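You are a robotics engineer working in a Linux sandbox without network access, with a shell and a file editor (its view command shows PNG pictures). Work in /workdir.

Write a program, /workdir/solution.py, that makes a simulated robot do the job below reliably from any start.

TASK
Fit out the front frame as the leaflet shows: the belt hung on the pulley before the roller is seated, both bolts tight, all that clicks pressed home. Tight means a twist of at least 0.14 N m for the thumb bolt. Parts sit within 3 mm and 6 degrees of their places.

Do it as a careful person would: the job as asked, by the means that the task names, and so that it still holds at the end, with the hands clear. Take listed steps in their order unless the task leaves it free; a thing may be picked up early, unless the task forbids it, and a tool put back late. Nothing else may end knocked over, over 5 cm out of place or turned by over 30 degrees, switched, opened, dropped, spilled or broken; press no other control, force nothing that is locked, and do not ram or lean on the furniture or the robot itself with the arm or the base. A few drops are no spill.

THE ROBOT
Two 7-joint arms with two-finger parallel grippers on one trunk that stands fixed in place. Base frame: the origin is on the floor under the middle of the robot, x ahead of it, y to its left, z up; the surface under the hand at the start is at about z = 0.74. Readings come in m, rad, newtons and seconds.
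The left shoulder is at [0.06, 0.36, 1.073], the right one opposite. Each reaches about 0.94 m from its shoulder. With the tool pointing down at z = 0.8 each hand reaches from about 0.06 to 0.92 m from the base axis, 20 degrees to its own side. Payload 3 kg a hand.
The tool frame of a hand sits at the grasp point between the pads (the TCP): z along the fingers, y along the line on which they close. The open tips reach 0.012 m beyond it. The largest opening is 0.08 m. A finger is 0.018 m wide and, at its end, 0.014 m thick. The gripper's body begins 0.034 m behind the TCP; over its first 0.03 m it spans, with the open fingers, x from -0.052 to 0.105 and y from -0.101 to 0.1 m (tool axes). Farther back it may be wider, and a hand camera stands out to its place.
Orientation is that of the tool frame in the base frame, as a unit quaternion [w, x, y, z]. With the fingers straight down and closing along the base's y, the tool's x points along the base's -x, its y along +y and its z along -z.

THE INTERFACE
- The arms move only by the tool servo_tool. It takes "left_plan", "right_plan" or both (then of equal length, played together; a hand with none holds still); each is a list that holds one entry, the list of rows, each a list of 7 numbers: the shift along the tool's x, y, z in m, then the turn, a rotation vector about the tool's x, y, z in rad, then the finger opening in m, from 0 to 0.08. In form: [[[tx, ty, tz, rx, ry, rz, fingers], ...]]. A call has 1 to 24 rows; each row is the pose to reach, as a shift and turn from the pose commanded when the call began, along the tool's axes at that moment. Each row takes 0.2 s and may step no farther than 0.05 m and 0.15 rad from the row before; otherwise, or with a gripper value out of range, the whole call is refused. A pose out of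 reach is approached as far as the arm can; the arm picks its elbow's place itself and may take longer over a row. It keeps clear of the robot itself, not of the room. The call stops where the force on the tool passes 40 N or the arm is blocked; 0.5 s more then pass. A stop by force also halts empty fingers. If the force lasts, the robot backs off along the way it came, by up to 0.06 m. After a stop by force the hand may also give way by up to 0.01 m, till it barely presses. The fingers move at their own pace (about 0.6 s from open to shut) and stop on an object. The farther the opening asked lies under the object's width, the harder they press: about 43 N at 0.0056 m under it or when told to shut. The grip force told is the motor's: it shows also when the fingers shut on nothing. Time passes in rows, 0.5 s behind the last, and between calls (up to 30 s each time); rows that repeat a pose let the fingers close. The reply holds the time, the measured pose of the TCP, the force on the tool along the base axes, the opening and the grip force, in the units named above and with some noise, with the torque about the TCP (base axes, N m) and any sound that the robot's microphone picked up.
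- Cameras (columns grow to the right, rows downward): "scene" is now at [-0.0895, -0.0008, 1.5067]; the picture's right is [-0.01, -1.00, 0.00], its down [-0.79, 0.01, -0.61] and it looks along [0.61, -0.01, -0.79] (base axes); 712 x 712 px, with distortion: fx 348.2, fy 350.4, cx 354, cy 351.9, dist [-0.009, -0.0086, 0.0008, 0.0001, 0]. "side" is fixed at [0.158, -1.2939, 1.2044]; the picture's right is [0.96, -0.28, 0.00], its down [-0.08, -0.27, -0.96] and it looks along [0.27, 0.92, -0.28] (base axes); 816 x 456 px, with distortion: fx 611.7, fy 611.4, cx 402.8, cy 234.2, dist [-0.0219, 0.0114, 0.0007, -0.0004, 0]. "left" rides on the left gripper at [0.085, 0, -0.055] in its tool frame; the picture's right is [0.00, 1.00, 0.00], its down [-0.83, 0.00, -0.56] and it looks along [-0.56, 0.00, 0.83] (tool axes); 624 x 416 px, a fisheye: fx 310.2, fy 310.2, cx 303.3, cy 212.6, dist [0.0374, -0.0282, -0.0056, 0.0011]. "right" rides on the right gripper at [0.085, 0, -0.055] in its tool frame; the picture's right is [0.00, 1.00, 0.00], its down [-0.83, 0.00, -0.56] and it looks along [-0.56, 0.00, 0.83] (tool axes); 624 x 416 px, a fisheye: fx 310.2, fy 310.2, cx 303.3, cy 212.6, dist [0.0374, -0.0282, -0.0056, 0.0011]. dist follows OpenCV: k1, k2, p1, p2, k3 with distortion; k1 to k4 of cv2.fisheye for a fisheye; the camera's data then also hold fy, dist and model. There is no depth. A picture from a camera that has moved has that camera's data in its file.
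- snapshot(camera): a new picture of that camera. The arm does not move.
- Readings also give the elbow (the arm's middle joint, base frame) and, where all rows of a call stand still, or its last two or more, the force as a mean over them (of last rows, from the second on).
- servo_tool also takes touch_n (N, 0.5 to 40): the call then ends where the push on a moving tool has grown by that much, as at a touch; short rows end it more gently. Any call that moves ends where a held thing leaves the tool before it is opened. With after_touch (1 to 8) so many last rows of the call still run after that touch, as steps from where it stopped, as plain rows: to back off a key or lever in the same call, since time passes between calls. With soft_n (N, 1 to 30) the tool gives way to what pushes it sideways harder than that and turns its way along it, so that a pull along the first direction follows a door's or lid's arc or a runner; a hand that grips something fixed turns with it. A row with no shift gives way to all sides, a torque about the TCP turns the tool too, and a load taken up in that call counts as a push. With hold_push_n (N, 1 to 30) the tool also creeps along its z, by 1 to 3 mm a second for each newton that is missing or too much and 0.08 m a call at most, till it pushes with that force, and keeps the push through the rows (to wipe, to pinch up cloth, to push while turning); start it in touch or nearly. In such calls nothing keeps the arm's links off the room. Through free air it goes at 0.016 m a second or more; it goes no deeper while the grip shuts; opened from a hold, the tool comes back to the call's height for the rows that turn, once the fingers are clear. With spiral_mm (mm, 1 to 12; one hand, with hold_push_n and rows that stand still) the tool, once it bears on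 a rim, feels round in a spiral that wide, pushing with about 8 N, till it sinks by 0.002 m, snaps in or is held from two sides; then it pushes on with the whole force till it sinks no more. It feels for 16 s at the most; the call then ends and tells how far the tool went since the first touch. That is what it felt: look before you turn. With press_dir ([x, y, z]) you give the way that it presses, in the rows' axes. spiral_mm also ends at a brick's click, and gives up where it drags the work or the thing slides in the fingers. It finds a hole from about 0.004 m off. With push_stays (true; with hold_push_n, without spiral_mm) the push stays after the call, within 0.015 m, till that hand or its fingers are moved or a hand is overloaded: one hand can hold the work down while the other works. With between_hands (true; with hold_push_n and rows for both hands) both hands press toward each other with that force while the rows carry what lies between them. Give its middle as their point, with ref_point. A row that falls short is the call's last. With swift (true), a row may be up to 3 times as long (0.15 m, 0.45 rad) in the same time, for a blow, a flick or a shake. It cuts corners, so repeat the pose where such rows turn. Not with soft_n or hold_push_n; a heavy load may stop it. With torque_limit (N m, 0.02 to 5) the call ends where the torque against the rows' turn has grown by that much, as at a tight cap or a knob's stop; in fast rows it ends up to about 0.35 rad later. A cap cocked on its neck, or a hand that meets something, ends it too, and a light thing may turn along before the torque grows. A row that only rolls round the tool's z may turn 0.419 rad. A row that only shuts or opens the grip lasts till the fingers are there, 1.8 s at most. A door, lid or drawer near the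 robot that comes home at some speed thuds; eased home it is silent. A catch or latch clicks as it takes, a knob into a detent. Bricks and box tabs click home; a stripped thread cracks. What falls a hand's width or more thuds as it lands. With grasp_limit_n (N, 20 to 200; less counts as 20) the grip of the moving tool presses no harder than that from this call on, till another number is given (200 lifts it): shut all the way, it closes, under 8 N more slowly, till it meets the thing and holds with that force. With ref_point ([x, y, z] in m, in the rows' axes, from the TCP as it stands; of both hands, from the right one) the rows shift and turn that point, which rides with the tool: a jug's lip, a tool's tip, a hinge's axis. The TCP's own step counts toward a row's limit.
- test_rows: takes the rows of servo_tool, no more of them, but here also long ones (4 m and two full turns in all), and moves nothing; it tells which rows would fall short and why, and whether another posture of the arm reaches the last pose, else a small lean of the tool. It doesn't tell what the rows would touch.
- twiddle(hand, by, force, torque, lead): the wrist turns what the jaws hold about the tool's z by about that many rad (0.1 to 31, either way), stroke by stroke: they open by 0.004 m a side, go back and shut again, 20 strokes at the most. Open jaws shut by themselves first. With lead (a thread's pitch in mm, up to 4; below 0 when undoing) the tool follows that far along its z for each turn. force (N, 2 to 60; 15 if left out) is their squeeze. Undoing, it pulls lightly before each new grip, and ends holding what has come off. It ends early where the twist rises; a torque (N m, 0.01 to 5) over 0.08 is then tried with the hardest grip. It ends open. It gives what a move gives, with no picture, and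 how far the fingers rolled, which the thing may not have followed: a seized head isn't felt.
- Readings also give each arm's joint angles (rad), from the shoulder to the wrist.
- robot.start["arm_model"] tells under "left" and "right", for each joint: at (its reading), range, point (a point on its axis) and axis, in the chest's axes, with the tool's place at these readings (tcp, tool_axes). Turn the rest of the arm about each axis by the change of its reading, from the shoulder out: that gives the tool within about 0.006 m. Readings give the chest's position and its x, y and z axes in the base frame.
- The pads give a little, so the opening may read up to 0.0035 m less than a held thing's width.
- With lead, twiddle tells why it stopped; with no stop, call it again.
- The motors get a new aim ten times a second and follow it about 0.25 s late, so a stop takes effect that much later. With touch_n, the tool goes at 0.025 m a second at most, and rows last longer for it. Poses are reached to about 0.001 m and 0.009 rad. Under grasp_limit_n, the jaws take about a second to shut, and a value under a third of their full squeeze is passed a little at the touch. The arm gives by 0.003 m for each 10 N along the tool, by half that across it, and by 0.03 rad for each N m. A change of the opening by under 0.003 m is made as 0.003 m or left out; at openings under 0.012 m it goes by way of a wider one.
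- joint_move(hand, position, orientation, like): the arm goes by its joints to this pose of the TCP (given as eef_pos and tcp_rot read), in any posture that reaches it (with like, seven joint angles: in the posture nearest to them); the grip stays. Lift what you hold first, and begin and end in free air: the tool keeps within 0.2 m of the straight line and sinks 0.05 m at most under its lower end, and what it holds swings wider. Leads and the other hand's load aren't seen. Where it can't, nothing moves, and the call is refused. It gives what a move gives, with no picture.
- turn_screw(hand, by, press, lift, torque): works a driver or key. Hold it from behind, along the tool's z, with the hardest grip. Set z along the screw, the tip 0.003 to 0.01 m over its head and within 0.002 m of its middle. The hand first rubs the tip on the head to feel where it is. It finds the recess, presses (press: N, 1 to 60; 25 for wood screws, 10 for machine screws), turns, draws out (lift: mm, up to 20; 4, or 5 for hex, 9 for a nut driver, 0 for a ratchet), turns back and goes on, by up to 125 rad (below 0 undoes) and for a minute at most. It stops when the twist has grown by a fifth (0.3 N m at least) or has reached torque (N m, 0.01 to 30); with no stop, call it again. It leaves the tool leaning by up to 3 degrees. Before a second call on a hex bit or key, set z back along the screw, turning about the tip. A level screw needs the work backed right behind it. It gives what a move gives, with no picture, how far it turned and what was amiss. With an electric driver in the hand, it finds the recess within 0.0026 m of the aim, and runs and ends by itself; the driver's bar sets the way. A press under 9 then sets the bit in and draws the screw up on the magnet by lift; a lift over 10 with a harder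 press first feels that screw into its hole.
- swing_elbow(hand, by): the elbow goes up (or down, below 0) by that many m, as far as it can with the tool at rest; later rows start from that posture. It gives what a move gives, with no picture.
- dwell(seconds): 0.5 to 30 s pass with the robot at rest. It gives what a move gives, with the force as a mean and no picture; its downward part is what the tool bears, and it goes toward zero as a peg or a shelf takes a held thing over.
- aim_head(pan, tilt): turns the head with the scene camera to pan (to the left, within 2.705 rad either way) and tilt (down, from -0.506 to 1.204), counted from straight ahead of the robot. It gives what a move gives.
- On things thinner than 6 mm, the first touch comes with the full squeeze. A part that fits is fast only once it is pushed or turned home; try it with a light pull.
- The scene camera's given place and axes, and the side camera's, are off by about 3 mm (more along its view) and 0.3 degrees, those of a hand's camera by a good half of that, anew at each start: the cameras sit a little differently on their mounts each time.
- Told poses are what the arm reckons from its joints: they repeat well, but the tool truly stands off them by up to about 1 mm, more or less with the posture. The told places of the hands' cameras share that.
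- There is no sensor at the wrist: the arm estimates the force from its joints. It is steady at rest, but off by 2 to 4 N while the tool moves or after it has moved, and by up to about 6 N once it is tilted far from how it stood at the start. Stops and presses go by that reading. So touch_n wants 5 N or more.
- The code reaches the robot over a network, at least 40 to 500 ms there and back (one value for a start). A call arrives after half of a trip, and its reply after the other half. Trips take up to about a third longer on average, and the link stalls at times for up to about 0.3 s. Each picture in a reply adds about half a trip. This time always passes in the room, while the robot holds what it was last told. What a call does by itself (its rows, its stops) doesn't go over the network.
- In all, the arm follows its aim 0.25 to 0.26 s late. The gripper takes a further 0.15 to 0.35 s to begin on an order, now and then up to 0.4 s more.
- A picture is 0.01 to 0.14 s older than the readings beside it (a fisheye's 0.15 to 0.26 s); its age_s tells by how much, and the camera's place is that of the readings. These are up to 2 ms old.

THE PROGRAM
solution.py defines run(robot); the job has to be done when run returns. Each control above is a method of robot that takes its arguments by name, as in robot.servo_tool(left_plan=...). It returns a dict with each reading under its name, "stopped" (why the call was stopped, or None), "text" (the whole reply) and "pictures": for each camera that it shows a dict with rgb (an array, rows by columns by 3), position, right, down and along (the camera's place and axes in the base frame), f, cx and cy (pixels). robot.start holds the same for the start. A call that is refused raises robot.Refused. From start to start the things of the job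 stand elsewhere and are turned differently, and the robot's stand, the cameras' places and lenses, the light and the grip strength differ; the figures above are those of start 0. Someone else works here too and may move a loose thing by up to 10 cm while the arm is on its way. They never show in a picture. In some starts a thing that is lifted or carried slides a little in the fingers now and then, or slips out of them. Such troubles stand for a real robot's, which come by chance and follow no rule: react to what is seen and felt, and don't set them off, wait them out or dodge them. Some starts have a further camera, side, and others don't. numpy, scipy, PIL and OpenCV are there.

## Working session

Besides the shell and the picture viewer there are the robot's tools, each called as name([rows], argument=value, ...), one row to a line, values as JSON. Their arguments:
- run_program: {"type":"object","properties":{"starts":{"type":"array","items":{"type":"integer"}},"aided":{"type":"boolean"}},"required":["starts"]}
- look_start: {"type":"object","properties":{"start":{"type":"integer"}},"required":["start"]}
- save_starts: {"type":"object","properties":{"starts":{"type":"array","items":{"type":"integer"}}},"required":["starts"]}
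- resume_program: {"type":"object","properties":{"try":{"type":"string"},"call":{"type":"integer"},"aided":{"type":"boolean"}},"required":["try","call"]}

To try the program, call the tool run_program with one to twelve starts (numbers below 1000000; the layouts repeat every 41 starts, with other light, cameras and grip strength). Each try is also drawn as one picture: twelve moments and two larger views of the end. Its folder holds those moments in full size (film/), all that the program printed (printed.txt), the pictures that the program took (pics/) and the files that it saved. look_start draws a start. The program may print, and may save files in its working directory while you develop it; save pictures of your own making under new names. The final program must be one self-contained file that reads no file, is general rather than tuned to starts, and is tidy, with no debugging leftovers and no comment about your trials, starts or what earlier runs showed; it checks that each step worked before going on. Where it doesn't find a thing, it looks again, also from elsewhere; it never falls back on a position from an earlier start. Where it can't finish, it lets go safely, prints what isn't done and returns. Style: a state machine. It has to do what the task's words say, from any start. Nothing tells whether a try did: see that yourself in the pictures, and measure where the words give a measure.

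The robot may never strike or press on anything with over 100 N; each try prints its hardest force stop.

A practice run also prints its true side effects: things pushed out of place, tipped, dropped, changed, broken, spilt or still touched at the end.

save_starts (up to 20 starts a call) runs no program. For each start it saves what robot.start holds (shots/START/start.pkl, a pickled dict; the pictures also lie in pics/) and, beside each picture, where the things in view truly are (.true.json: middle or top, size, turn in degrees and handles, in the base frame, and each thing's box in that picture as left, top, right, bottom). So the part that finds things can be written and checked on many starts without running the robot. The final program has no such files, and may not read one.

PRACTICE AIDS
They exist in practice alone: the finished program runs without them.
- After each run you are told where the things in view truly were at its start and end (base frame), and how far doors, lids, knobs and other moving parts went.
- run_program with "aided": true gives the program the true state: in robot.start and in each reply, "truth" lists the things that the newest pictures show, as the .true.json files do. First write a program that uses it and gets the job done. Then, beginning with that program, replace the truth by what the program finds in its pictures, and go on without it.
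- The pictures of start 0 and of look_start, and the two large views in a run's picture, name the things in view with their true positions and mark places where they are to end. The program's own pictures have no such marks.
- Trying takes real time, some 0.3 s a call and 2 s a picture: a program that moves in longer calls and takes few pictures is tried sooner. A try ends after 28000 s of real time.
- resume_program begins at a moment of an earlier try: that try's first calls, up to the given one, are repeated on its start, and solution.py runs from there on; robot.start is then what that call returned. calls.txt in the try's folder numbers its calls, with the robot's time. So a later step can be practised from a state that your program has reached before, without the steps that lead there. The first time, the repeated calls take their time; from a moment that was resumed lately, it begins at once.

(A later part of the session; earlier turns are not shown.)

```bash
cd /workdir/dev; cat src/60_job.py
```

```text
# ------------------------------------------------------------------ the job

ATTEMPTS, REPLANS = 20, 25      # for each step; for each transfer
HEAD_AIMS = [(0, 0.9), (0, 0.7), (0.3, 0.8), (-0.3, 0.8)]
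BOLT_TORQUE, BOLT_SWEEP, BOLT_STROKES = 0.25, 84 * DEG, (24, 44)    # N m; one stroke; the fewest and the most


class State(Enum):
    ORIENT = auto()
    SEARCH = auto()
    EXAMINE = auto()
    CHOOSE = auto()
    APPROACH = auto()
    GRASP = auto()
    SLIDE = auto()
    CARRY = auto()
    LOWER = auto()
    HANG = auto()
    TIGHTEN = auto()
    RELEASE = auto()
    INSPECT = auto()
    PRESS = auto()
    ADVANCE = auto()
    RECOVER = auto()
    FINISH = auto()
    END = auto()


class Job:
    """The state machine. Each state is a method that returns the next state."""

    def __init__(self, robot):
        self.robot, self.readings = robot, dict(robot.start)
        self.bench, self.hands, self.transfer = Bench(), [], Transfer()
        self.steps, self.attempts = list(STEPS), 0
        self.hunt = self.lead = None
        self.holding = self.tight = False

    def run(self, state=State.ORIENT):
        while state is not State.END:
            mark(self, state)  #DBG
            try:
                state = getattr(self, state.name.lower())()
            except (Hindered, self.robot.Refused) as trouble:
                print(f"{self.kind.name}, {state.name.lower()}: {trouble}")
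                state = State.END if state is State.FINISH else State.RECOVER

    @property
    def kind(self):
        return self.steps[0][0]

    @property
    def seat(self):
        return hanging_belt(self.bench.first(ROLLER).pose) if self.kind is BELT else self.steps[0][1]

    @property
    def hand(self):
        return self.transfer.hand

    @property
    def piece(self):
        return self.transfer.piece

    @property
    def held(self):
        """The piece in the fingers."""
        return Body(self.piece.kind.shape, self.hand.pose @ inverse(self.transfer.hold))

    def clear_for(self, hand):
        for other in self.hands:
            other.back_out()
            if other is not hand and distance_between(other.aim, other.rest) > 30 * MM:
                other.move(*route(other, other.aim, other.rest, self.bench.bodies()))

    def travel(self, hand, end):
        """Bring a hand to a pose, the other one out of its way first."""
        self.clear_for(hand)
        load = [self.transfer.load] if self.holding else []
        hand.move(*route(hand, hand.aim, end, self.bench.bodies(), load), pace=CARRY if load else FAST)

    def look_from(self, options):
        """A view from the first of some hands and tool poses that can be got to, if any can."""
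        bodies = self.bench.bodies()
        for hand, tool in options:
            if room([tool], FULL_OPENING, bodies) > 10 * MM and arm_fits(hand, tool, bodies):
                self.clear_for(hand)
                if hand.reaches(route(hand, hand.aim, tool, bodies)):
                    hand.opening = FULL_OPENING
                    self.travel(hand, tool)
                    return self.bench.look(hand)
        return None

    def look_at_piece(self, tool):
        """Match the piece in a view from a tool pose; the roller is looked at from over its end."""
        hand, piece = self.hand, self.piece
        hand.opening = FULL_OPENING
        self.travel(hand, piece.pose @ OVER_ROLLER_END if piece.kind is ROLLER else tool)
        view = self.bench.look(hand)
        match = locate(piece.kind, piece.pose, [view], self.bench.bodies(piece), 5 * MM)
        note("  seen", p6(inverse(piece.pose) @ match.pose), match.score, match.share)  #DBG
        self.bench.review(view, piece)
        return match

    def within_reach(self, transfer):
        """Whether the arm can make the whole transfer. If not, the end that is to blame is ruled out."""
        hand, pick, put, bodies = transfer.hand, transfer.pick.way, transfer.put.way, self.bench.bodies(transfer.piece)
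        self.clear_for(hand)
        there, over = route(hand, hand.aim, pick[-1], bodies), route(hand, pick[-1], put[-1], bodies, [transfer.load])
        if hand.reaches([*there, pick[0], *over, put[0]]):
            return True
        hand.rule_out(pick[0] if hand.reaches([put[-1], put[0]]) else put[0])
        return False

    def tool_at(self, goal):
        """The tool pose at which the piece, held as it is, stands at a goal, with the least turn."""
        tools = [goal @ turn @ self.transfer.hold for turn in self.piece.kind.turns]
        return min(tools, key=lambda tool: angle_between(tool, self.hand.aim))

    def doubt(self, piece):
        """Have a close look at how a piece lies."""
        self.lead = piece, apply(piece.pose, piece.kind.shape.centre)
        self.bench.lose(piece)
        return State.EXAMINE

    # -------------------------------------------------------------- states

    def orient(self):
        """Move the hands out of the head camera's sight, and find the frame and the leaflet with it."""
        self.hands = [Hand(self.robot, side, self.readings, pose(TABLE_HEIGHT * Z)) for side in SIDES]
        for hand in self.hands:
            hand.move(shifted(hand.aim, max(hand.rest[2, 3] - hand.aim[2, 3], 0) * Z), hand.rest)
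            hand.easy_joints = hand.joints
        for pan, tilt in HEAD_AIMS:
            view = View(self.robot.snapshot(camera="scene")["pictures"]["scene"])
            camera = Camera(find_frame(view), spread_of((3, 3, 5), 0.3))
            camera.register(view, [])
            note("  frame", p6(camera.bench), view.frame_score)  #DBG
            if view.frame_score > NO_MATCH:
                for hand in self.hands:
                    hand.expect(camera.bench)
                leaflet = nudge(LEAFLET, find_leaflet(view), [view], self.bench.bodies(), 42 * MM, 12 * DEG)
                self.bench.fixtures.append(Body(LEAFLET_STAND, leaflet))
                note("  leaflet", p6(leaflet))  #DBG
                return State.SEARCH
            self.robot.aim_head(pan=pan, tilt=tilt)
        return State.FINISH

    def search(self):
        """Look for the missing pieces from one more place."""
        self.hunt = self.hunt or Hunt(self.bench)
        view = not self.hunt.over and self.look_from(lookouts(self.hands, self.hunt.spots, self.hunt.worth, self.bench.bodies()))
        if not view:
            self.hunt = None
            self.attempts += 0 if any(piece.kind is self.kind for piece in self.bench.loose) else ATTEMPTS // 2
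            return State.CHOOSE
        self.hunt.take(view)
        self.lead = self.hunt.next_lead()
        return State.EXAMINE if self.lead else State.SEARCH

    def examine(self):
        """Look at a place from all round, and find how the piece lies there if it does."""
        (piece, point), views, bodies = self.lead, [], self.bench.bodies()
        for _ in range(3):
            views.append(self.look_from(close_ups(self.hands, point, piece.kind.shape.radius, views, bodies)))
            if not views[-1]:
                return State.SEARCH
        match = locate_fallen(piece.kind, point, views, bodies, piece.last, piece.fell)
        note("  examined", piece.kind.name, p6(match.pose), "centre", (apply(match.pose, piece.kind.shape.centre) / MM).round(), "tilt", tilt_of(match.pose) / DEG, match.score, match.share)  #DBG
        if match.score > WEAK_MATCH and match.share > 0.4:
            self.bench.lay(piece, match.pose)
        return State.SEARCH

    def choose(self):
        """Plan the next transfer that the step needs."""
        self.attempts, self.transfer = self.attempts + 1, Transfer()
        if self.attempts > ATTEMPTS:
            return State.FINISH
        pieces = [piece for piece in self.bench.loose if piece.kind is self.kind]
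        if not pieces or any(not p.sought or p.kind is ROLLER for p in self.bench.missing):
            return State.SEARCH
        piece = min(pieces, key=lambda p: distance_between(p.pose, self.seat))
        for _ in range(REPLANS):
            transfer = plan_step(self.hands, self.bench, piece, self.seat)
            if not transfer.hand:
                break
            if self.within_reach(transfer):
                self.transfer = transfer
                return State.APPROACH
        print(f"{self.kind.name}: no way to take it")
        self.attempts += 3
        self.clear_for(None)
        for hand in self.hands:
            hand.relax()
        return self.doubt(piece)

    def approach(self):
        """Go over the piece and see that it still lies as planned."""
        piece, pick = self.piece, self.transfer.pick
        match = self.look_at_piece(pick.way[-1])
        if match.absent:
            self.bench.lose(piece)
        elif match.share > 0.3:
            pick.way = [match.pose @ inverse(piece.pose) @ tool for tool in pick.way]
            self.bench.lay(piece, match.pose)
        if not all(p.sought for p in self.bench.missing):
            return State.SEARCH
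        return State.GRASP if room(pick.way, pick.opening, self.bench.bodies(piece)) > 0.8 * MM else State.CHOOSE

    def grasp(self):
        """Come down round the piece and close on it."""
        hand, piece, transfer = self.hand, self.piece, self.transfer
        way, hand.opening = transfer.pick.way, transfer.pick.opening
        if piece.kind is ROLLER:
            self.travel(hand, way[-1])
        self.bench.lose(piece)
        hand.failed_at.append(way[0])
        if hand.enter(way, 5 * MM):
            raise Hindered("the hand met something on its way down")
        hand.set_fingers(transfer.width - 3 * MM if piece.kind.soft else 0)
        if not hand.grips(transfer.width) or (hand.width > transfer.width + 3 * MM and not transfer.aside):
            raise Hindered(f"the fingers closed to {hand.width / MM:.0f} mm")
        hand.failed_at.pop()
        self.holding = True
        hand.way_out = [*way[:-1], shifted(way[-1], (LIFT - HOVER) * Z)]
        return State.SLIDE if piece.kind is ROLLER and in_line(piece.last, transfer.goal) else State.CARRY

    def slide(self):
        """Move the roller along its own length, just off what it rests on."""
        hand, tool = self.hand, self.tool_at(self.transfer.goal)
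        hand.move(shifted(hand.aim, 4 * MM * Z), shifted(tool, 4 * MM * Z), tool, pace=5 * MM)
        hand.way_out = [shifted(tool, HOVER * Z)]
        return State.RELEASE

    def carry(self):
        """Bring the piece near its goal, and see how it sits in the fingers."""
        hand, kind, transfer = self.hand, self.piece.kind, self.transfer
        self.travel(hand, transfer.put.way[-1])
        if not hand.grips(transfer.width):
            raise Hindered("it has left the fingers")
        if kind is not ROLLER:
            view = self.bench.look(hand, [self.held])
            transfer.hold = inverse(locate_held(kind, self.held.pose, hand.pose, view, self.bench.bodies()).pose) @ hand.pose
        tool, planned = self.tool_at(transfer.goal), transfer.put.way[0]
        if not transfer.aside and (angle_between(tool, planned) > 8 * DEG
                                   or room([tool], hand.width, self.bench.bodies()) < -1.5 * MM):
            raise Hindered("it has slid too far in the fingers")
        return State.HANG if kind is BELT and not transfer.aside else State.LOWER

    def lower(self):
        """Lower the piece till it touches, feel round for its seat if it bears on the rim, and push it in."""
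        def on_rim():
            note("  high", (hand.pose[2, 3] - tool[2, 3]) / MM)  #DBG
            return hand.pose[2, 3] - tool[2, 3] > min(kind.rim - 3.5, 9.5) * MM

        hand, kind, transfer = self.hand, self.piece.kind, self.transfer
        tool, dropped_in = self.tool_at(transfer.goal), kind.let_go and not transfer.aside
        above = shifted(tool, (hand.aim - tool)[2, 3] * Z - 6 * MM * Z)
        for radius_mm in 4, 7:
            hand.move(above, pace=SLOW)
            hand.clicked, hand.way_out = False, [shifted(tool, 50 * MM * Z)]
            touched = hand.feel(shifted(tool, 0 if dropped_in else -4 * MM * Z))
            if transfer.aside and kind is not BOLT:
                return State.RELEASE
            if touched and on_rim() and not hand.feel_round(radius_mm):
                continue
            if not kind.stands:
                hand.push_down(14 if kind is MODULE else FIRM_PUSH)
            if hand.clicked or not on_rim() and np.linalg.norm((hand.pose - tool)[:2, 3]) < 8 * MM:
                return State.TIGHTEN if kind is BOLT and not transfer.aside else State.RELEASE
        raise Hindered("it does not sink into its seat")

    def hang(self):
        """Thread the belt onto the pulley."""
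        hand = self.hand
        if hand.enter(belt_way(self.transfer.goal, self.transfer.hold), 3 * MM):
            raise Hindered("it caught on its way")
        clear = shifted(hand.aim, (0, -14 * MM, 3 * MM))
        hand.way_out = [hand.aim, clear, clear @ pose(-60 * MM * Z)]
        return State.RELEASE

    def tighten(self):
        """Turn the bolt in short strokes, which keep the fingers off the roller, until its twist stops them."""
        hand, stops, fewest = self.hand, 0, BOLT_STROKES[0] * self.holding
        head = apply(self.held.pose if self.holding else self.seat, BOLT.shape.high * Z)
        middle = min((tool_pose(np.r_[head[:2], self.seat[2, 3] + 40 * MM], side * 90 * DEG) for side in SIDES),
                     key=hand.strain)
        end = middle @ pose(turn=BOLT_SWEEP / 2 * Z)
        if self.holding:
            hand.move(shifted(end, (hand.pose - end)[2, 3] * Z), pace=SLOW)
        else:
            self.travel(hand, shifted(end, 40 * MM * Z))
        hand.set_fingers(self.transfer.width + 7 * MM)
        self.holding, hand.way_out = False, [shifted(middle, 50 * MM * Z)]
        self.bench.lay(self.piece, self.seat)
        for count in range(BOLT_STROKES[1]):
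            stops += hand.stroke(middle, BOLT_SWEEP, BOLT_TORQUE) and count >= fewest
            self.tight = stops == 4
            if self.tight:
                break
        note("  strokes", count + 1, "stops", stops)  #DBG
        hand.way_out = [shifted(hand.aim, 50 * MM * Z)]
        return State.RELEASE

    def release(self):
        hand, piece, transfer = self.hand, self.piece, self.transfer
        hand.set_fingers(transfer.put.opening + max(hand.width - transfer.width, 0) * self.holding)
        self.holding = False
        self.bench.lay(piece, transfer.goal if transfer.aside else self.seat)
        hand.back_out()
        if piece.kind in (BELT, ROLLER):
            return State.INSPECT
        return self.doubt(piece) if transfer.aside else State.ADVANCE if hand.clicked and piece.kind.clicks else State.PRESS

    def inspect(self):
        """See that the belt or the roller has stayed where it was put."""
        piece = self.piece
        match = self.look_at_piece(self.hand.aim)
        if match.absent:
            return self.doubt(piece)
        astray = distance_between(match.pose, piece.pose) > (0.7 * MM if piece.kind is ROLLER else 9 * MM)
        self.bench.lay(piece, match.pose)
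        return State.CHOOSE if astray or self.transfer.aside else State.ADVANCE

    def press(self):
        """Press the piece home with the shut fingers; how deep they get tells whether it is seated."""
        hand, kind, top = self.hand, self.kind, apply(self.seat, self.kind.shape.high * Z)
        tool = press_access(hand, top, self.bench.bodies(self.piece)).way[0]
        hand.opening = 0
        self.travel(hand, shifted(tool, (kind.rim + 4) * MM * Z))
        hand.way_out = [shifted(tool, 40 * MM * Z)]
        touched = hand.feel(shifted(tool, -5 * MM * Z))
        note("  top", (hand.pose[2, 3] - tool[2, 3]) / MM)  #DBG
        for newtons in (FIRM_PUSH, HARD_PUSH) if touched and kind is not BOLT else ():
            hand.push_down(newtons)
            if hand.clicked or not kind.clicks:
                break
        proud = hand.pose[2, 3] - tool[2, 3]
        note("  top", proud / MM)  #DBG
        hand.back_out()
        if kind is BOLT and touched and proud < 10 * MM and not (self.tight and proud < 2 * MM):
            self.attempts += 4
            return State.TIGHTEN if self.attempts <= ATTEMPTS else State.FINISH
        if hand.clicked if kind.clicks else abs(proud) < 2.5 * MM:
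            return State.ADVANCE
        print(f"{kind.name}: not home")
        return self.doubt(self.piece)

    def advance(self):
        self.piece.fitted = True
        if len(self.steps) == 1:
            return State.FINISH
        self.steps, self.attempts = self.steps[1:], 0
        for hand in self.hands:
            hand.failed_at = []
        return State.CHOOSE

    def recover(self):
        """Set down what is still in the fingers, so as to take it anew; or else open them and start the step again."""
        hand, transfer = self.hand, self.transfer
        self.attempts += 1
        if self.attempts > ATTEMPTS + 2 or not self.bench.found:
            return State.FINISH
        if self.holding and hand.grips(transfer.width):
            if transfer.aside:
                hand.rule_out(transfer.put.way[0])
            rest = plan_rest(self.hands, transfer, self.held, self.bench.bodies())
            self.transfer = rest if rest.hand else transfer
            return State.CARRY
        if self.holding:
            self.piece.last, self.piece.fell, self.holding = self.held.pose, True, False
        if hand and self.piece.pose is None:
            hand.set_fingers(transfer.pick.opening)
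        return State.CHOOSE

    def finish(self):
        """Say what is left, set down what is held, and take the hands clear."""
        left = [piece.kind.name for piece in self.bench.pieces if not piece.fitted]
        print("Not done: " + ", ".join(left) if left else "All parts are fitted.")
        if self.holding:
            self.hand.way_out = [self.hand.aim]
            self.hand.feel(shifted(self.hand.aim, -self.hand.aim[2, 3] * Z), pace=5 * MM)
            self.hand.set_fingers(self.hand.width + 8 * MM)
        if self.bench.found:
            self.clear_for(None)
        return State.END


def run(robot):
    Job(robot).run()
```

```bash
cd /workdir/dev; cat br.sh lg.sh; cat src/40_hand.py; cat harness.py
```

```text
#!/bin/bash
# br.sh RUN from to : one line per event
f=$(ls -d /workdir/runs/$1* | head -1)/log.txt
awk -v a=${2:-0} -v b=${3:-99999} '{if(match($0,/^   #[0-9]+/)) n=substr($0,5,RLENGTH-4)+0; if(n>=a&&n<=b) print n": "$0}' $f | grep -E ": (== APPROACH|  examined|INJECT|PRINT|  seen|held|  high|  top|  strokes|.*Error|.*REFUSED)" | sed -E 's/cpu [0-9]* wall [0-9]* //; s/after #[0-9]+ //; s/np.float64//g; s/, /,/g; s/\.0\b//g; s/-0\b([^.])/0\1/g; s/== APPROACH/>/; s/(examined [a-z ]+) \[[^]]*\] centre/\1/; s/piece (\[[^,]*,[^,]*,[^,]*),[^]]*\]/\1]/; s/  +/ /g' | awk '/^[0-9]+: (seen|held|high|top|strokes)/{sub(/^[0-9]+:/,""); printf "%s;",$0;next}{printf "\n%s",$0}' | cut -c1-${4:-260}; echo
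#!/bin/bash
# lg.sh RUN [from] [to]: brief log;  with range: full log of those calls
f=$(ls -d /workdir/runs/$1* | head -1)/log.txt
if [ -z "$2" ]; then grep -E "APPROACH|held|seen|strokes|^  bolt|top |high |heard|PRINT|review|REFUSED|out of reach|left the|Error" $f | sed 's/servo_tool //; s/stopped in row//; s/ after / /; s/cpu [0-9]* wall [0-9]* //; s/, /,/g; s/-0\.0\b/0/g; s/\.0\b//g' | cut -c1-170 | awk '/^  (high|top|seen|strokes|bolt)/{printf "%s;",$0;next}{printf "\n%s",$0}'; echo
else awk -v a=$2 -v b=$3 '{if(match($0,/^   #[0-9]+/)) n=substr($0,5,RLENGTH-4)+0; if(n>=a&&n<=b) print}' $f | sed 's/servo_tool //; s/stopped in row//; s/, /,/g; s/cpu [0-9]* wall [0-9]*//' | cut -c1-${4:-230}; fi


# ------------------------------------------------------------------ arms

DOWN = pose(turn=np.pi * Y)
FULL_OPENING = 80 * MM
FAST, CARRY, SLOW, CREEP = 45 * MM, 30 * MM, 10 * MM, 2 * MM    # the longest row of a move
TOUCH, FIRM_PUSH, HARD_PUSH = 8, 27, 35    # N


class Hindered(Exception):
    """Something did not go as it was meant to."""


def tool_pose(place, yaw=0.0, lean=0.0):
    """The tool pointing down, then leaning so that the fingers point ahead, then turned by yaw."""
    return pose(place, yaw * Z) @ pose(turn=-lean * Y) @ DOWN


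class Hand:
    """One arm with its gripper and its camera. Poses are in the bench axes unless they are called told."""

    def __init__(self, robot, side, readings, bench):
        self.robot, self.side, self.readings = robot, side, readings
        self.name = "left" if side == LEFT else "right"
        self.told_shoulder = np.add(readings["chest position"], readings["arm_model"][self.name]["point"][0])
        self.told_aim, self.arrivals, self.opening = self.told, 1, FULL_OPENING
        self.failed_at, self.way_out, self.clicked, self.easy_joints = [], [], False, self.joints
        self.field = View(readings["pictures"][self.name])
        self.field.blind(gripper(80)[0].solids, self.told)
        self.lens = inverse(self.told) @ self.field.told
        self.expect(bench)

    def expect(self, bench):
        """Start from a rough pose of the bench, which the hand's own pictures then refine."""
        self.base, self.camera = inverse(bench), Camera(bench, spread_of((1.5, 1.5, 3), 0.2))

    @property
    def told(self):
        w, x, y, z = self.readings[self.name + "_tcp_rot"]
        return pose(self.readings[self.name + "_eef_pos"], Rotation.from_quat([x, y, z, w]).as_rotvec())

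    @property
    def pose(self):
        return self.base @ self.told

    @property
    def aim(self):
        """The pose last commanded, from which the next rows count."""
        return self.base @ self.told_aim

    @property
    def shoulder(self):
        return apply(self.base, self.told_shoulder)

    @property
    def width(self):
        return self.readings[self.name + "_width"]

    @property
    def joints(self):
        return list(self.readings[self.name + "_joint angles"])

    @property
    def rest(self):
        """Where the hand waits, high up on its own side."""
        return tool_pose(self.shoulder + (0.44, 0.28 * self.side, 0.02))

    def posture(self, T):
        """A pose as the arm sees it: bearing, distance and height from the shoulder, then the tool's swing
        off plumb and its yaw, both counted from that bearing."""
        x, y, z = T[:3, 3] - self.shoulder
        bearing = np.arctan2(y, x)
        facing = pose(turn=-bearing * Z) @ T
        tilt = swing(-Z, facing[:3, 2])
        level = pose(turn=-tilt) @ facing @ DOWN
        middle = -45 * DEG * self.side
        yaw = (np.arctan2(level[1, 0], level[0, 0]) - middle + np.pi) % (2 * np.pi) - np.pi + middle
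        return np.r_[bearing, np.hypot(x, y), z, tilt, yaw]

    def between(self, A, B, shares):
        """Poses on the way from A to B, curving round the shoulder and turning as the wrist allows."""
        start, end = self.posture(A), self.posture(B)
        return [pose(self.shoulder, p[0] * Z) @ pose((p[1], 0, p[2]), p[3:6]) @ pose(turn=p[6] * Z) @ DOWN
                for p in start + np.outer(shares, end - start)]

    def limbs(self, T):
        """Where the wrist's joints and the forearm will about be with the tool at a pose."""
        flange = apply(T, -0.207 * Z)
        ahead = unit((flange - self.shoulder) * (1, 1, 0))
        hinge = unit(np.cross(T[:3, 2], ahead))
        wrist, forearm = flange + 0.088 * np.cross(T[:3, 2], hinge), 0.04 * Z - 0.09 * ahead
        return np.array([flange, wrist, wrist + 0.085 * hinge, wrist - 0.085 * hinge, wrist + forearm,
                         wrist + 2 * forearm, apply(T, -0.26 * Z)])

    def strain(self, T):
        """How near a pose takes the arm to the ends of its stretch and of its wrist's turn: 1 at an end."""
        flange, wrist = self.limbs(T)[:2] - self.shoulder
        bearing, *_, yaw = self.posture(T)
        turn = yaw + bearing - np.arctan2(flange[1], flange[0]) + 45 * DEG * self.side
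        return max(abs(np.linalg.norm(wrist) - 0.465) / 0.24, abs(turn) / (150 * DEG))

    def plan(self, poses, openings=None):
        """Rows for these poses. Their rotation vectors run on without a jump past half a turn."""
        rows, last = [], np.zeros(3)
        for step, opening in zip(inverse(self.aim) @ np.array(poses), openings or itertools.repeat(self.opening)):
            turn = rotvec(step)
            last = min(turn, turn - 2 * np.pi * unit(turn), key=lambda way: np.linalg.norm(way - last))
            rows.append(np.r_[step[:3, 3], last, opening].tolist())
        return {self.name + "_plan": [rows]}

    def reaches(self, targets):
        """Whether the arm can pass through all these poses in turn."""
        legs, poses = list(itertools.pairwise([self.aim, *targets])), []
        lengths = np.array([np.linalg.norm(self.posture(A) - self.posture(B)) for A, B in legs])
        for (A, B), count in zip(legs, 1 + lengths // max(0.3, lengths.sum() / (24 - len(legs)))):
            poses += self.between(A, B, np.arange(1, count + 1) / count)
        try:
            return "short" not in self.robot.test_rows(**self.plan(poses))["text"]
        except self.robot.Refused:
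            return False

    def rule_out(self, tool):
        """Avoid a pose from now on, like one at which the hand has failed twice."""
        self.failed_at += [tool, tool]

    def call(self, control, **arguments):
        reply = getattr(self.robot, control)(**arguments)
        self.readings.update(reply)
        self.clicked |= any(line.startswith("heard") and ("snap" in line or "click" in line) for line in reply["text"].splitlines())
        return reply

    def glide(self, A, B, pace):
        """Row poses from A to B that set off and arrive gently."""
        marks = self.between(A, B, np.linspace(0, 1, 9))
        rows = 8 * max(max(distance_between(a, b) / pace, angle_between(a, b) / 0.135) for a, b in zip(marks, marks[1:]))
        steps = np.convolve(np.ones(1 + int(rows)), np.ones(3 if pace > SLOW and rows > 1 else 2))
        return self.between(A, B, np.cumsum(steps) / steps.sum())

    def forget_aim(self):
        """After the arm has moved by itself, only its reading tells what is commanded."""
        self.told_aim, self.arrivals = self.told, 0

    def follow(self, poses, **options):
        """Play row poses until they end or the robot stops them. Returns why it stopped, if it did."""
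        for first in range(0, len(poses), 22):
            rows = poses[first:first + 22]
            reply = self.call("servo_tool", **self.plan(rows + 2 * rows[-1:]), **options)
            start, self.told_aim = self.told_aim, inverse(self.base) @ rows[-1]
            if "on the row's line" in reply["text"]:
                way, gone = (T[:3, 3] - start[:3, 3] for T in (self.told_aim, self.told))
                self.told_aim = blend(start, self.told_aim, gone @ way / max(way @ way, 1e-9))
            elif "measured one" in reply["text"]:
                self.forget_aim()
            elif "out of reach" in reply["text"]:
                self.forget_aim()
                return "the arm fell short"
            if reply["stopped"]:
                return reply["stopped"]
        return None

    def through(self, targets, pace):
        return [T for A, B in zip((self.aim, *targets), targets) for T in self.glide(A, B, pace)]

    def move(self, *targets, pace=FAST):
        """Go through free air. Each arrival also refines what is known of the commanded pose."""
        stopped = self.follow(self.through(targets, pace))
        if stopped or distance_between(self.aim, self.pose) > 8 * MM or angle_between(self.aim, self.pose) > 3 * DEG:
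            self.forget_aim()
            raise Hindered(stopped or "the arm did not arrive")
        self.arrivals += 1
        self.told_aim = blend(self.told_aim, self.told, max(1 / self.arrivals, 0.2))

    def enter(self, way, pace):
        """Feel along a way from its last pose to its first. Returns whether something was met."""
        self.way_out = way
        return self.feel(*way[::-1], pace=pace)

    def back_out(self):
        """Leave a tight place, from wherever on the way in the hand has got to."""
        way, self.way_out = self.way_out, []
        if way:
            left = distance_between(self.aim, way[-1]) - 1 * MM
            self.move(*[T for T in way[:-1] if distance_between(T, way[-1]) < left], way[-1], pace=SLOW)

    def relax(self):
        """At rest, go back to the arm's easy posture, from which all poses may be tried afresh."""
        self.failed_at = []
        self.call("joint_move", hand=self.name, position=list(self.readings[self.name + "_eef_pos"]),
                  orientation=list(self.readings[self.name + "_tcp_rot"]), like=self.easy_joints)
        self.forget_aim()

    def feel(self, *targets, newtons=TOUCH, pace=CREEP):
        """Go through the targets until the push has grown by so much. Returns whether it has."""
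        stopped = self.follow(self.through(targets, pace), touch_n=newtons)
        if stopped and "the force on the tool" not in stopped:
            raise Hindered(stopped)
        return bool(stopped)

    def feel_round(self, radius_mm):
        """Bear down lightly and circle until what is held sinks in. Returns whether it has."""
        reply = self.call("servo_tool", **self.plan([self.aim] * 8), hold_push_n=12, spiral_mm=radius_mm,
                          press_dir=(-self.aim[2, :3]).tolist())
        self.forget_aim()
        return bool(reply["stopped"])

    def push_down(self, newtons):
        self.feel(shifted(self.aim, -19 * MM * Z), newtons=newtons, pace=1 * MM)

    def stroke(self, middle, sweep, torque):
        """Roll back with open fingers, shut them, roll forward through a middle pose and open them again.
        Returns whether the torque stopped it."""
        start, end = (middle @ pose(turn=angle * Z) for angle in (-sweep / 2, sweep / 2))
        if distance_between(self.aim, end) + angle_between(self.aim, end) > 1e-4:
            self.set_fingers(self.opening)
            self.follow(self.through([end], SLOW))
        rolls = [self.aim @ pose(turn=-angle * Z) for angle in np.linspace(0, sweep, 5)]
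        rows = self.plan([*rolls[1:], *rolls[::-1], rolls[0], rolls[0]], 4 * [self.opening] + 6 * [0] + [self.opening])
        stopped = self.call("servo_tool", **rows, torque_limit=torque)["stopped"]
        if stopped:
            self.forget_aim()
        return bool(stopped) and angle_between(self.pose, start) > 2 * DEG

    def set_fingers(self, opening):
        """Open or close, and wait for it. Soft things give at first, which ends the wait early."""
        self.opening = np.clip(opening, 0, FULL_OPENING)
        if self.follow([self.aim] * 4):
            self.follow([self.aim] * 4)

    def grips(self, width):
        """Whether the fingers bear on something that is at least about this wide."""
        return self.width > max(width - 5.5 * MM, 0.6 * MM) and self.readings[self.name + "_finger_force"] > 1.5

    def look(self, others):
        """A picture whose place is taken from the frame's edges in it."""
        view = View(self.call("snapshot", camera=self.name)["pictures"][self.name])
        view.blind(gripper(round(self.width / MM))[0].solids, view.told @ inverse(self.lens @ self.camera.mount))
        self.base = self.camera.register(view, others)
        return view
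# ---- development harness (never part of the final file)
import time as _time, pickle as _pickle, base64 as _b64, zlib as _zlib, traceback as _tb, builtins as _bi
_LOG=None; _N=[0]; _JOB=[None]; RESUME=globals().get('RESUME'); SKIP=globals().get('SKIP',()); STOP=globals().get('STOP')
def p6(T): return np.round(np.r_[T[:3,3]/MM,rotvec(T)/DEG],1).tolist()
def note(*a):
    if _LOG: _LOG.write(' '.join(f'{x:.2f}' if isinstance(x,(float,np.floating)) else str(x) for x in a)+'\n'); _LOG.flush()
def print(*a): note('PRINT',*a); _bi.print(f'[{_N[0]}]',*[str(x)[:150] for x in a])
_KNOWN=('clock','left_','right_','chest','head pan','left joints','right joints','stops so far','truth')
class _Robot:
    def __init__(s,r): s.r=r; s.start=r.start; s.Refused=r.Refused
    def __getattr__(s,n):
        def f(**k):
            try: r=getattr(s.r,n)(**k)
            except s.r.Refused as e: note('   REFUSED',n,e); raise
            _N[0]+=1; job=_JOB[0]
            side='left' if 'left_plan' in k else 'right' if 'right_plan' in k else k.get('hand',k.get('camera'))
            h=[h for h in job.hands if h.name==side]; line=f'   #{_N[0]} {n} {side} '+' '.join(f'{a}={len(v[0]) if "plan" in a else v}' for a,v in k.items() if a not in('camera','hand','press_dir')).replace(f'{side}_plan=','rows=')
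            if h and side+'_eef_pos' in r and n!='test_rows':
                line+=f' t={r["clock"]:.0f} p={np.round(apply(h[0].base,r[side+"_eef_pos"])/MM,1).tolist()} F={np.round(r[side+"_wrist_force"]).astype(int).tolist()} w={r[side+"_width"]/MM:.1f} g={r[side+"_finger_force"]:.0f}'
            extra=[l for l in r['text'].split('\n') if l and not l.startswith(_KNOWN)] if n!='snapshot' else []
            extra=' | '.join(extra).replace('the force on the tool changed by as much as was asked','TOUCH').replace("; the commanded pose now lies on the row's line, as far along as the tool got",'')
            note(line,extra[:400])
            if n=='snapshot' and r.get('truth') and job.steps and _CUR[0] not in('SEARCH','ORIENT'):
                for t in r['truth']:
                    if t['name'].split()[-1] in (job.kind.name.split()[-1],)+(('belt','roller') if job.kind in (BELT,ROLLER) else ()):
                        note('      TRUE',t['name'],np.round((np.array(t['centre'])-_ORG[0])/MM,1).tolist(),'yaw',t['yaw'],'tilt',t['tilt'],t['foot_top_z'])
            return r
        return f
_ORG=[np.array([.5,-.015,.74])]
_CONST={id(v):k for k,v in list(globals().items()) if isinstance(v,(Kind,Shape,Paint))}
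_CLS={c.__name__:c for c in list(globals().values()) if isinstance(c,type) and c.__module__==Job.__module__ and not issubclass(c,Enum)}
def _dump(o,memo):
    if id(o) in _CONST: return ('const',_CONST[id(o)])
    if isinstance(o,_Robot): return ('robot',)
    if isinstance(o,State): return ('state',o.name)
    if o is _JOB[0].readings: return ('readings',)
    if type(o).__name__ in _CLS:
        if id(o) in memo: return ('ref',id(o))
        memo.add(id(o)); d=dict(vars(o))
        if isinstance(o,View): d={k:v for k,v in d.items() if k not in('rgb','shades','painted','grain')}
        return ('obj',id(o),type(o).__name__,{k:_dump(v,memo) for k,v in d.items()})
    if isinstance(o,(list,tuple)): return ('seq',isinstance(o,tuple),[_dump(v,memo) for v in o])
    return ('raw',o)
def _load(d,memo,robot,rd):
    t=d[0]
    if t=='const': return globals()[d[1]]
    if t=='robot': return robot
    if t=='state': return State[d[1]]
    if t=='readings': return rd
    if t=='ref': return memo[d[1]]
    if t=='seq': return (tuple if d[1] else list)(_load(v,memo,robot,rd) for v in d[2])
    if t=='obj':
        o=memo[d[1]]=Job(robot) if d[2]=='Job' else Bench() if d[2]=='Bench' else object.__new__(_CLS[d[2]])
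        for k,v in d[3].items():
            if k not in('boxes','top','foot'): o.__dict__[k]=_load(v,memo,robot,rd)
        return o
    return d[1]
_STATES={}; _LOOKS={}; _look0=Bench.look
def _look(self,hand,held=()):
    v=_look0(self,hand,held); job=_JOB[0]
    _LOOKS[_N[0]]=_zlib.compress(_pickle.dumps((v.pose,hand.name,{k:x for k,x in job.readings.items() if k not in('pictures','text')},_dump(job,set()),_CUR[0],_ORG[0])))
    d=p6(v.dbg[1])
    if max(map(abs,d[:3]))>2 or v.frame_score<.5: note('  registered',d,'score',v.frame_score,'points',v.dbg[3])
    return v
Bench.look=_look; _CUR=[None]
class _Stop(BaseException): pass
class _Skip(BaseException): pass
def _save(): _pickle.dump(_LOOKS,open('looks.pkl','wb')); _pickle.dump(_STATES,open('states.pkl','wb'))
def mark(job,state):
    if _N[0]>globals().get('CAP',1100): raise _Stop
    if state is State.CHOOSE: _save()
    if state is State.FINISH and len(job.steps)>1 and job.hands and globals().get('GO_ON'): raise _Skip
    if state is State.CHOOSE:
        while job.steps and job.steps[0][0].name.split()[-1] in SKIP: job.steps=job.steps[1:]
        if not job.steps or job.steps[0][0].name.split()[-1]==STOP: raise _Stop
    tf=job.transfer; _CUR[0]=state.name
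    note(f'== {state.name} {job.kind.name if job.steps else ""} after #{_N[0]} try {job.attempts} cpu {_time.process_time():.0f} wall {_time.time()-_T0[0]:.0f}',
         *(('|',tf.hand.name,'cost',float(tf.cost),'piece',p6(tf.piece.pose),'hold',p6(tf.hold@DOWN),'open',tf.pick.opening/MM,'way',len(tf.pick.way),'aside' if tf.aside else '') if state is State.APPROACH else ()))
    _STATES.setdefault(_N[0],_zlib.compress(_pickle.dumps((state.name,_dump(job,set()),_ORG[0]))))
_T0=[0]
def run(robot):
    global _LOG
    _LOG=open('log.txt','w'); _T0[0]=_time.time(); robot=_Robot(robot); state=State.ORIENT
    if RESUME:
        n,blob=min(RESUME,key=lambda e:abs(e[0]-robot.start['clock']))[1:]
        name,d,_ORG[0]=_pickle.loads(_zlib.decompress(_b64.b64decode(blob))); _N[0]=n; state=State[name]
        job=_load(d,{},robot,dict(robot.start))
    else:
        job=Job(robot)
        for t in robot.start.get('truth') or ():
            if 'roller' in t['name']: _ORG[0]=np.array([t['centre'][0]+.187,t['centre'][1],.74])
    _JOB[0]=job
    if 'MOST_LOOKS' in globals(): Hunt.MOST_LOOKS=MOST_LOOKS
    try:
        if 'experiment' in globals(): experiment(job,state)
        else:
            while True:
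                try: job.run(state); break
                except _Skip:
                    print('SKIPPED',job.kind.name); h=job.hand
                    if job.holding: h.set_fingers(h.width+8*MM); job.holding=False
                    job.hunt=None
                    for p in job.bench.missing:
                        if p.kind is job.kind: p.fitted=True
                    job.steps,job.attempts,state=job.steps[1:],0,State.CHOOSE
    except _Stop: print('stopped as set')
    except Exception: note(_tb.format_exc()); _bi.print(_tb.format_exc()[-700:])
    _save(); _bi.print('calls',_N[0],'clock',job.readings['clock'],'wall',round(_time.time()-_T0[0]),'cpu',round(_time.process_time()))
```

```bash
cd /workdir/dev; ./lg.sh 021_start7 490 830 190 | head -150
```

```text
   #490 left rows=6 t=1432 p=[312.2,360.2,194.1] F=[-1,-1,-2] w=74.7 g=0 
== CHOOSE hood after #490 try 4 
== SEARCH hood after #490 try 5 
   #491 test_rows left rows=2 every row is in reach
   #492 left rows=10 t=1436 p=[69.6,390.0,165.7] F=[2,-1,-1] w=79.8 g=0 
   #493 snapshot left  
  search 1 0.31 ['hood']
  leads []
== SEARCH hood after #493 try 5 
   #494 test_rows left rows=1 every row is in reach
   #495 left rows=9 t=1440 p=[269.6,391.2,165.0] F=[0,0,-2] w=79.8 g=0 
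   #496 snapshot left  
  search 2 0.20 ['hood']
  leads [(0.6,[329.0,371.0,14.0]),(0.55,[326.0,371.0,18.0]),(0.38,[326.0,371.0,18.0])]
== EXAMINE hood after #496 try 5 
   #497 test_rows left rows=2 every row is in reach
   #498 left rows=7 t=1444 p=[326.4,376.7,99.2] F=[0,-1,0] w=79.8 g=0 
   #499 snapshot left  
      TRUE wheel hood [330.0,368.0,14.0] yaw -108.00 tilt 0 [0.74,0.768]
      TRUE wheel hood [40.0,-241.0,64.0] yaw -90.00 tilt 0 [0.79,0.818]
  registered [0.0,-0.0,-0.0,0.0,0.0,0.0] score 0.00 points 0
   #500 test_rows left rows=10 every row is in reach
   #501 left rows=24 t=1451 p=[316.3,393.1,96.1] F=[0,0,-2] w=79.8 g=0 
   #502 left rows=3 t=1452 p=[316.2,393.0,96.1] F=[1,0,0] w=79.8 g=0 
   #503 snapshot left  
      TRUE wheel hood [330.0,368.0,14.0] yaw -108.00 tilt 0 [0.74,0.768]
      TRUE wheel hood [40.0,-241.0,64.0] yaw -90.00 tilt 0 [0.79,0.818]
   #504 test_rows left rows=5 every row is in reach
   #505 left rows=15 t=1457 p=[304.1,362.4,96.4] F=[1,0,-1] w=79.8 g=0 
   #506 snapshot left  
      TRUE wheel hood [330.0,368.0,14.0] yaw -108.00 tilt 0 [0.74,0.768]
      TRUE wheel hood [40.0,-241.0,64.0] yaw -90.00 tilt 0 [0.79,0.818]
  registered [-0.0,0.0,0.0,0.0,0.0,0.0] score 0.00 points 0
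  examined hood [330.1,367.5,-0.2,0.0,-0.0,162.4] centre [330. 367.  14.] tilt 0.03 1.73 1.00
== SEARCH hood after #506 try 5 
== CHOOSE hood after #506 try 5 
   #507 test_rows left rows=18 every row is in reach
== APPROACH hood after #507 try 6  | left cost 2.22 piece [330.1,367.5,-0.2,0.0,-0.0,162.4] hold [-0.0,-0.0,21.0,0.0,-0.0,90.0] open 75.00 way 2 
   #508 left rows=11 t=1469 p=[329.8,367.4,90.6] F=[0,0,-1] w=79.8 g=0 
   #509 snapshot left  
      TRUE wheel hood [330.0,368.0,14.0] yaw -108.00 tilt 0 [0.74,0.768]
      TRUE wheel hood [40.0,-241.0,64.0] yaw -90.00 tilt 0 [0.79,0.818]
  registered [-0.0,0.0,-0.0,0.0,0.0,0.0] score 0.00 points 0
  seen [0.0,-0.1,-0.2,-0.0,-0.0,-0.2] 1.84 1.00
== GRASP hood after #509 try 6 
   #510 left rows=20 touch_n=8 t=1474 p=[330.6,367.9,20.8] F=[-1,-1,1] w=74.7 g=0 
   #511 left rows=6 t=1477 p=[330.6,368.0,20.9] F=[-1,-1,1] w=62.0 g=45 
== CARRY hood after #511 try 6 
   #512 left rows=6 t=1479 p=[330.2,368.4,45.8] F=[0,0,-1] w=61.9 g=45 
   #513 left rows=24 t=1484 p=[191.2,287.0,222.5] F=[1,0,0] w=61.9 g=44 
   #514 left rows=15 t=1488 p=[41.1,240.7,103.0] F=[1,0,-1] w=61.9 g=44 
   #515 snapshot left  
      TRUE wheel hood [42.0,241.0,96.0] yaw 90.00 tilt 0 [0.822,0.85]
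      TRUE wheel hood [40.0,-241.0,64.0] yaw -90.00 tilt 0 [0.79,0.818]
held 1.32 [-0.6,-0.3,0.3] 1.33 [-0.7,-0.3,0.4] 1.33 [-0.7,-0.3,0.4]
== LOWER hood after #515 try 6 
   #516 left rows=4 t=1491 p=[39.5,242.0,96.7] F=[0,0,-2] w=61.9 g=44 
   #517 left rows=19 touch_n=8 t=1495 p=[38.9,241.7,71.9] F=[0,0,1] w=61.9 g=44  16 (left hand): TOUCH
  high 1.16
   #518 left rows=23 touch_n=27 t=1498 p=[38.8,241.9,70.7] F=[-3,0,2] w=61.9 g=45 heard: snap |  12 (left hand): TOUCH
== RELEASE hood after #518 try 6 
   #519 left rows=6 t=1501 p=[38.7,241.9,70.7] F=[0,-1,0] w=69.8 g=0 
   #520 left rows=9 t=1504 p=[39.3,241.3,120.4] F=[0,0,-2] w=69.8 g=0 
== ADVANCE hood after #520 try 6 
== CHOOSE belt after #520 try 0 
   #521 left rows=16 t=1508 p=[-1.0,654.7,353.3] F=[1,0,-1] w=69.8 g=0 
   #522 test_rows right rows=8 every row is in reach
== APPROACH belt after #522 try 1  | right cost 0.08 piece [-187.0,-46.2,73.0,0.0,0.0,0.0] hold [-0.0,-22.0,3.0,0.0,-0.0,90.0] open 54.00 way 2 aside
   #523 right rows=18 t=1513 p=[-188.4,-216.4,143.2] F=[-2,2,0] w=80.0 g=0 
   #524 snapshot right  
      TRUE drive roller [-187.0,-46.0,73.0] yaw -90.00 tilt 1 [0.777,0.85]
      TRUE ribbed belt [-176.0,-391.0,4.0] yaw -90.00 tilt 0 [0.74,0.749]
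  seen [0.0,0.1,0.0,0.0,0.0,0.0] 1.70 1.00
== GRASP belt after #524 try 1 
   #525 right rows=8 t=1516 p=[-188.5,-68.0,146.3] F=[-2,2,-1] w=54.0 g=0 
   #526 right rows=20 touch_n=8 t=1520 p=[-188.5,-68.3,76.7] F=[-2,1,0] w=54.0 g=0 
   #527 right rows=6 t=1523 p=[-186.8,-68.7,76.6] F=[1,1,3] w=41.6 g=45 
== SLIDE belt after #527 try 1 
   #528 right rows=17 t=1527 p=[-186.8,-21.4,76.7] F=[1,-2,1] w=41.6 g=45 
== RELEASE belt after #528 try 1 
   #529 right rows=6 t=1530 p=[-186.7,-21.4,76.7] F=[-3,-1,1] w=48.6 g=0 
   #530 right rows=10 t=1533 p=[-188.2,-22.5,146.5] F=[-1,1,0] w=48.6 g=0 
== INSPECT belt after #530 try 1 
   #531 right rows=8 t=1535 p=[-187.9,-169.5,143.1] F=[-2,2,1] w=79.6 g=0 
   #532 snapshot right  
      TRUE drive roller [-187.0,1.0,73.0] yaw -90.00 tilt 1 [0.777,0.85]
      TRUE ribbed belt [-176.0,-391.0,4.0] yaw -90.00 tilt 0 [0.74,0.749]
  seen [0.0,1.5,0.0,0.0,0.0,0.0] 1.79 1.00
== CHOOSE belt after #532 try 1 
   #533 test_rows right rows=15 every row is in reach
== APPROACH belt after #533 try 2  | right cost 0.63 piece [-175.8,-390.6,-0.2,0.0,0.0,-0.0] hold [48.2,2.1,16.6,-35.2,35.2,84.9] open 20.00 way 2 
   #534 right rows=18 t=1541 p=[-174.0,-438.7,87.2] F=[-3,0,1] w=79.6 g=0 
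   #535 snapshot right  
      TRUE drive roller [-187.0,1.0,73.0] yaw -90.00 tilt 1 [0.777,0.85]
      TRUE ribbed belt [-176.0,-391.0,4.0] yaw -90.00 tilt 0 [0.74,0.749]
  registered [0.0,0.0,0.0,0.0,0.0,0.0] score 0.00 points 0
  seen [-1.9,-0.7,-0.0,-0.0,-0.0,-0.0] 1.85 0.78
== GRASP belt after #535 try 2 
   #536 right rows=20 touch_n=8 t=1547 p=[-176.5,-439.4,16.9] F=[-3,-1,3] w=19.8 g=0 
   #537 right rows=6 t=1549 p=[-176.5,-439.3,16.9] F=[-3,-1,2] w=2.1 g=44 
== CARRY belt after #537 try 2 
   #538 right rows=6 t=1551 p=[-176.4,-439.6,41.4] F=[-4,0,0] w=2.1 g=45 
   #539 right rows=21 t=1556 p=[-145.1,-253.4,84.6] F=[-2,0,1] w=2.1 g=45 
   #540 snapshot right  
      TRUE drive roller [-187.0,1.0,73.0] yaw -90.00 tilt 1 [0.777,0.85]
      TRUE ribbed belt [-193.0,-248.0,78.0] yaw 11.00 tilt 90 [0.762,0.874]
held 1.23 [0.2,0.1,0.7] 1.57 [1.9,-2.0,0.1] 1.58 [1.2,-4.1,4.1]
== HANG belt after #540 try 2 
   #541 right rows=24 touch_n=8 t=1563 p=[-141.9,-201.5,84.0] F=[-5,-1,2] w=2.1 g=45 
   #542 right rows=24 touch_n=8 t=1569 p=[-128.5,-171.8,80.4] F=[-2,-1,-2] w=2.1 g=45 
   #543 right rows=4 touch_n=8 t=1570 p=[-127.7,-170.8,77.9] F=[-6,-1,1] w=2.1 g=44 
== RELEASE belt after #543 try 2 
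   #544 right rows=6 t=1573 p=[-127.9,-170.9,77.8] F=[-6,-1,2] w=8.5 g=2 
   #545 right rows=13 t=1576 p=[-130.8,-227.1,123.0] F=[-2,0,-3] w=8.1 g=0 
== INSPECT belt after #545 try 2 
   #546 right rows=4 t=1578 p=[-130.8,-227.1,123.0] F=[-2,0,-3] w=80.0 g=0 
   #547 snapshot right  
      TRUE drive roller [-187.0,0.0,73.0] yaw -90.00 tilt 18 [0.768,0.859]
      TRUE ribbed belt [-187.0,-176.0,62.0] yaw 3.00 tilt 90 [0.749,0.856]
  seen [-0.9,0.2,9.5,0.9,8.5,-0.0] 1.53 0.89
== CHOOSE belt after #547 try 2 
PRINT belt: no way to take it
   #548 right rows=18 t=1583 p=[0.7,-626.0,352.2] F=[-2,2,2] w=80.0 g=0 
   #549 joint_move left position=[0.5,0.6391,1.0925] orientation=[0.001,0.0,1.0,0.0] like=[-0.244,-0.096,-0.312,2.119,-0.033,1.114,-0.541] t=1586 p=[-0.7,654.4,353.4] F=[0,-1,0] w=69.8 g=0 
   #550 joint_move right position=[0.5006,-0.6402,1.0921] orientation=[0.0,0.0,1.0,0.0] like=[-0.215,-0.099,-0.344,2.122,-0.037,1.112,-0.539] t=1590 p=[1.0,-626.0,352.2] F=[-3,1,-1] w=80.0 g
== EXAMINE belt after #550 try 6 
   #551 test_rows right rows=6 every row is in reach
   #552 right rows=19 t=1596 p=[-193.7,-172.3,173.3] F=[-2,0,1] w=80.0 g=0 
   #553 snapshot right  
      TRUE drive roller [-187.0,0.0,73.0] yaw -90.00 tilt 18 [0.768,0.859]
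      TRUE ribbed belt [-187.0,-176.0,62.0] yaw 3.00 tilt 90 [0.749,0.856]
   #554 test_rows right rows=10 every row is in reach
   #555 right rows=24 t=1602 p=[-144.0,-185.9,162.8] F=[-2,1,1] w=80.0 g=0 
   #556 right rows=3 t=1604 p=[-143.1,-186.1,162.7] F=[-3,2,1] w=80.0 g=0 
   #557 snapshot right  
      TRUE drive roller [-187.0,0.0,73.0] yaw -90.00 tilt 18 [0.768,0.859]
      TRUE ribbed belt [-187.0,-176.0,62.0] yaw 3.00 tilt 90 [0.749,0.856]
   #558 test_rows right rows=4 every row is in reach
   #559 right rows=12 t=1608 p=[-152.2,-140.6,162.7] F=[-2,0,1] w=80.0 g=0 
   #560 snapshot right  
      TRUE drive roller [-187.0,0.0,73.0] yaw -90.00 tilt 18 [0.768,0.859]
      TRUE ribbed belt [-187.0,-176.0,62.0] yaw 3.00 tilt 90 [0.749,0.856]
  examined belt [-187.1,-181.1,62.4,-67.2,-70.1,-66.9] centre [-187. -176.   62.] tilt 89.75 1.66 0.89
== SEARCH belt after #560 try 6 
== CHOOSE belt after #560 try 6 
PRINT belt: no way to take it
   #561 right rows=24 t=1621 p=[21.1,-458.6,299.7] F=[-3,1,0] w=80.0 g=0 
   #562 right rows=11 t=1624 p=[-0.5,-626.0,351.1] F=[-2,1,1] w=80.0 g=0 
   #563 joint_move left position=[0.5002,0.6393,1.0924] orientation=[0.002,0.0,1.0,-0.001] like=[-0.244,-0.096,-0.312,2.119,-0.033,1.114,-0.541] t=1625 p=[-1.0,654.8,353.4] F=[0,0,-2] w=69.8
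   #564 joint_move right position=[0.4994,-0.6405,1.0917] orientation=[-0.001,0.0,1.0,0.003] like=[-0.215,-0.099,-0.344,2.122,-0.037,1.112,-0.539] t=1626 p=[-0.5,-625.9,351.1] F=[-3,0,-1] w=
```

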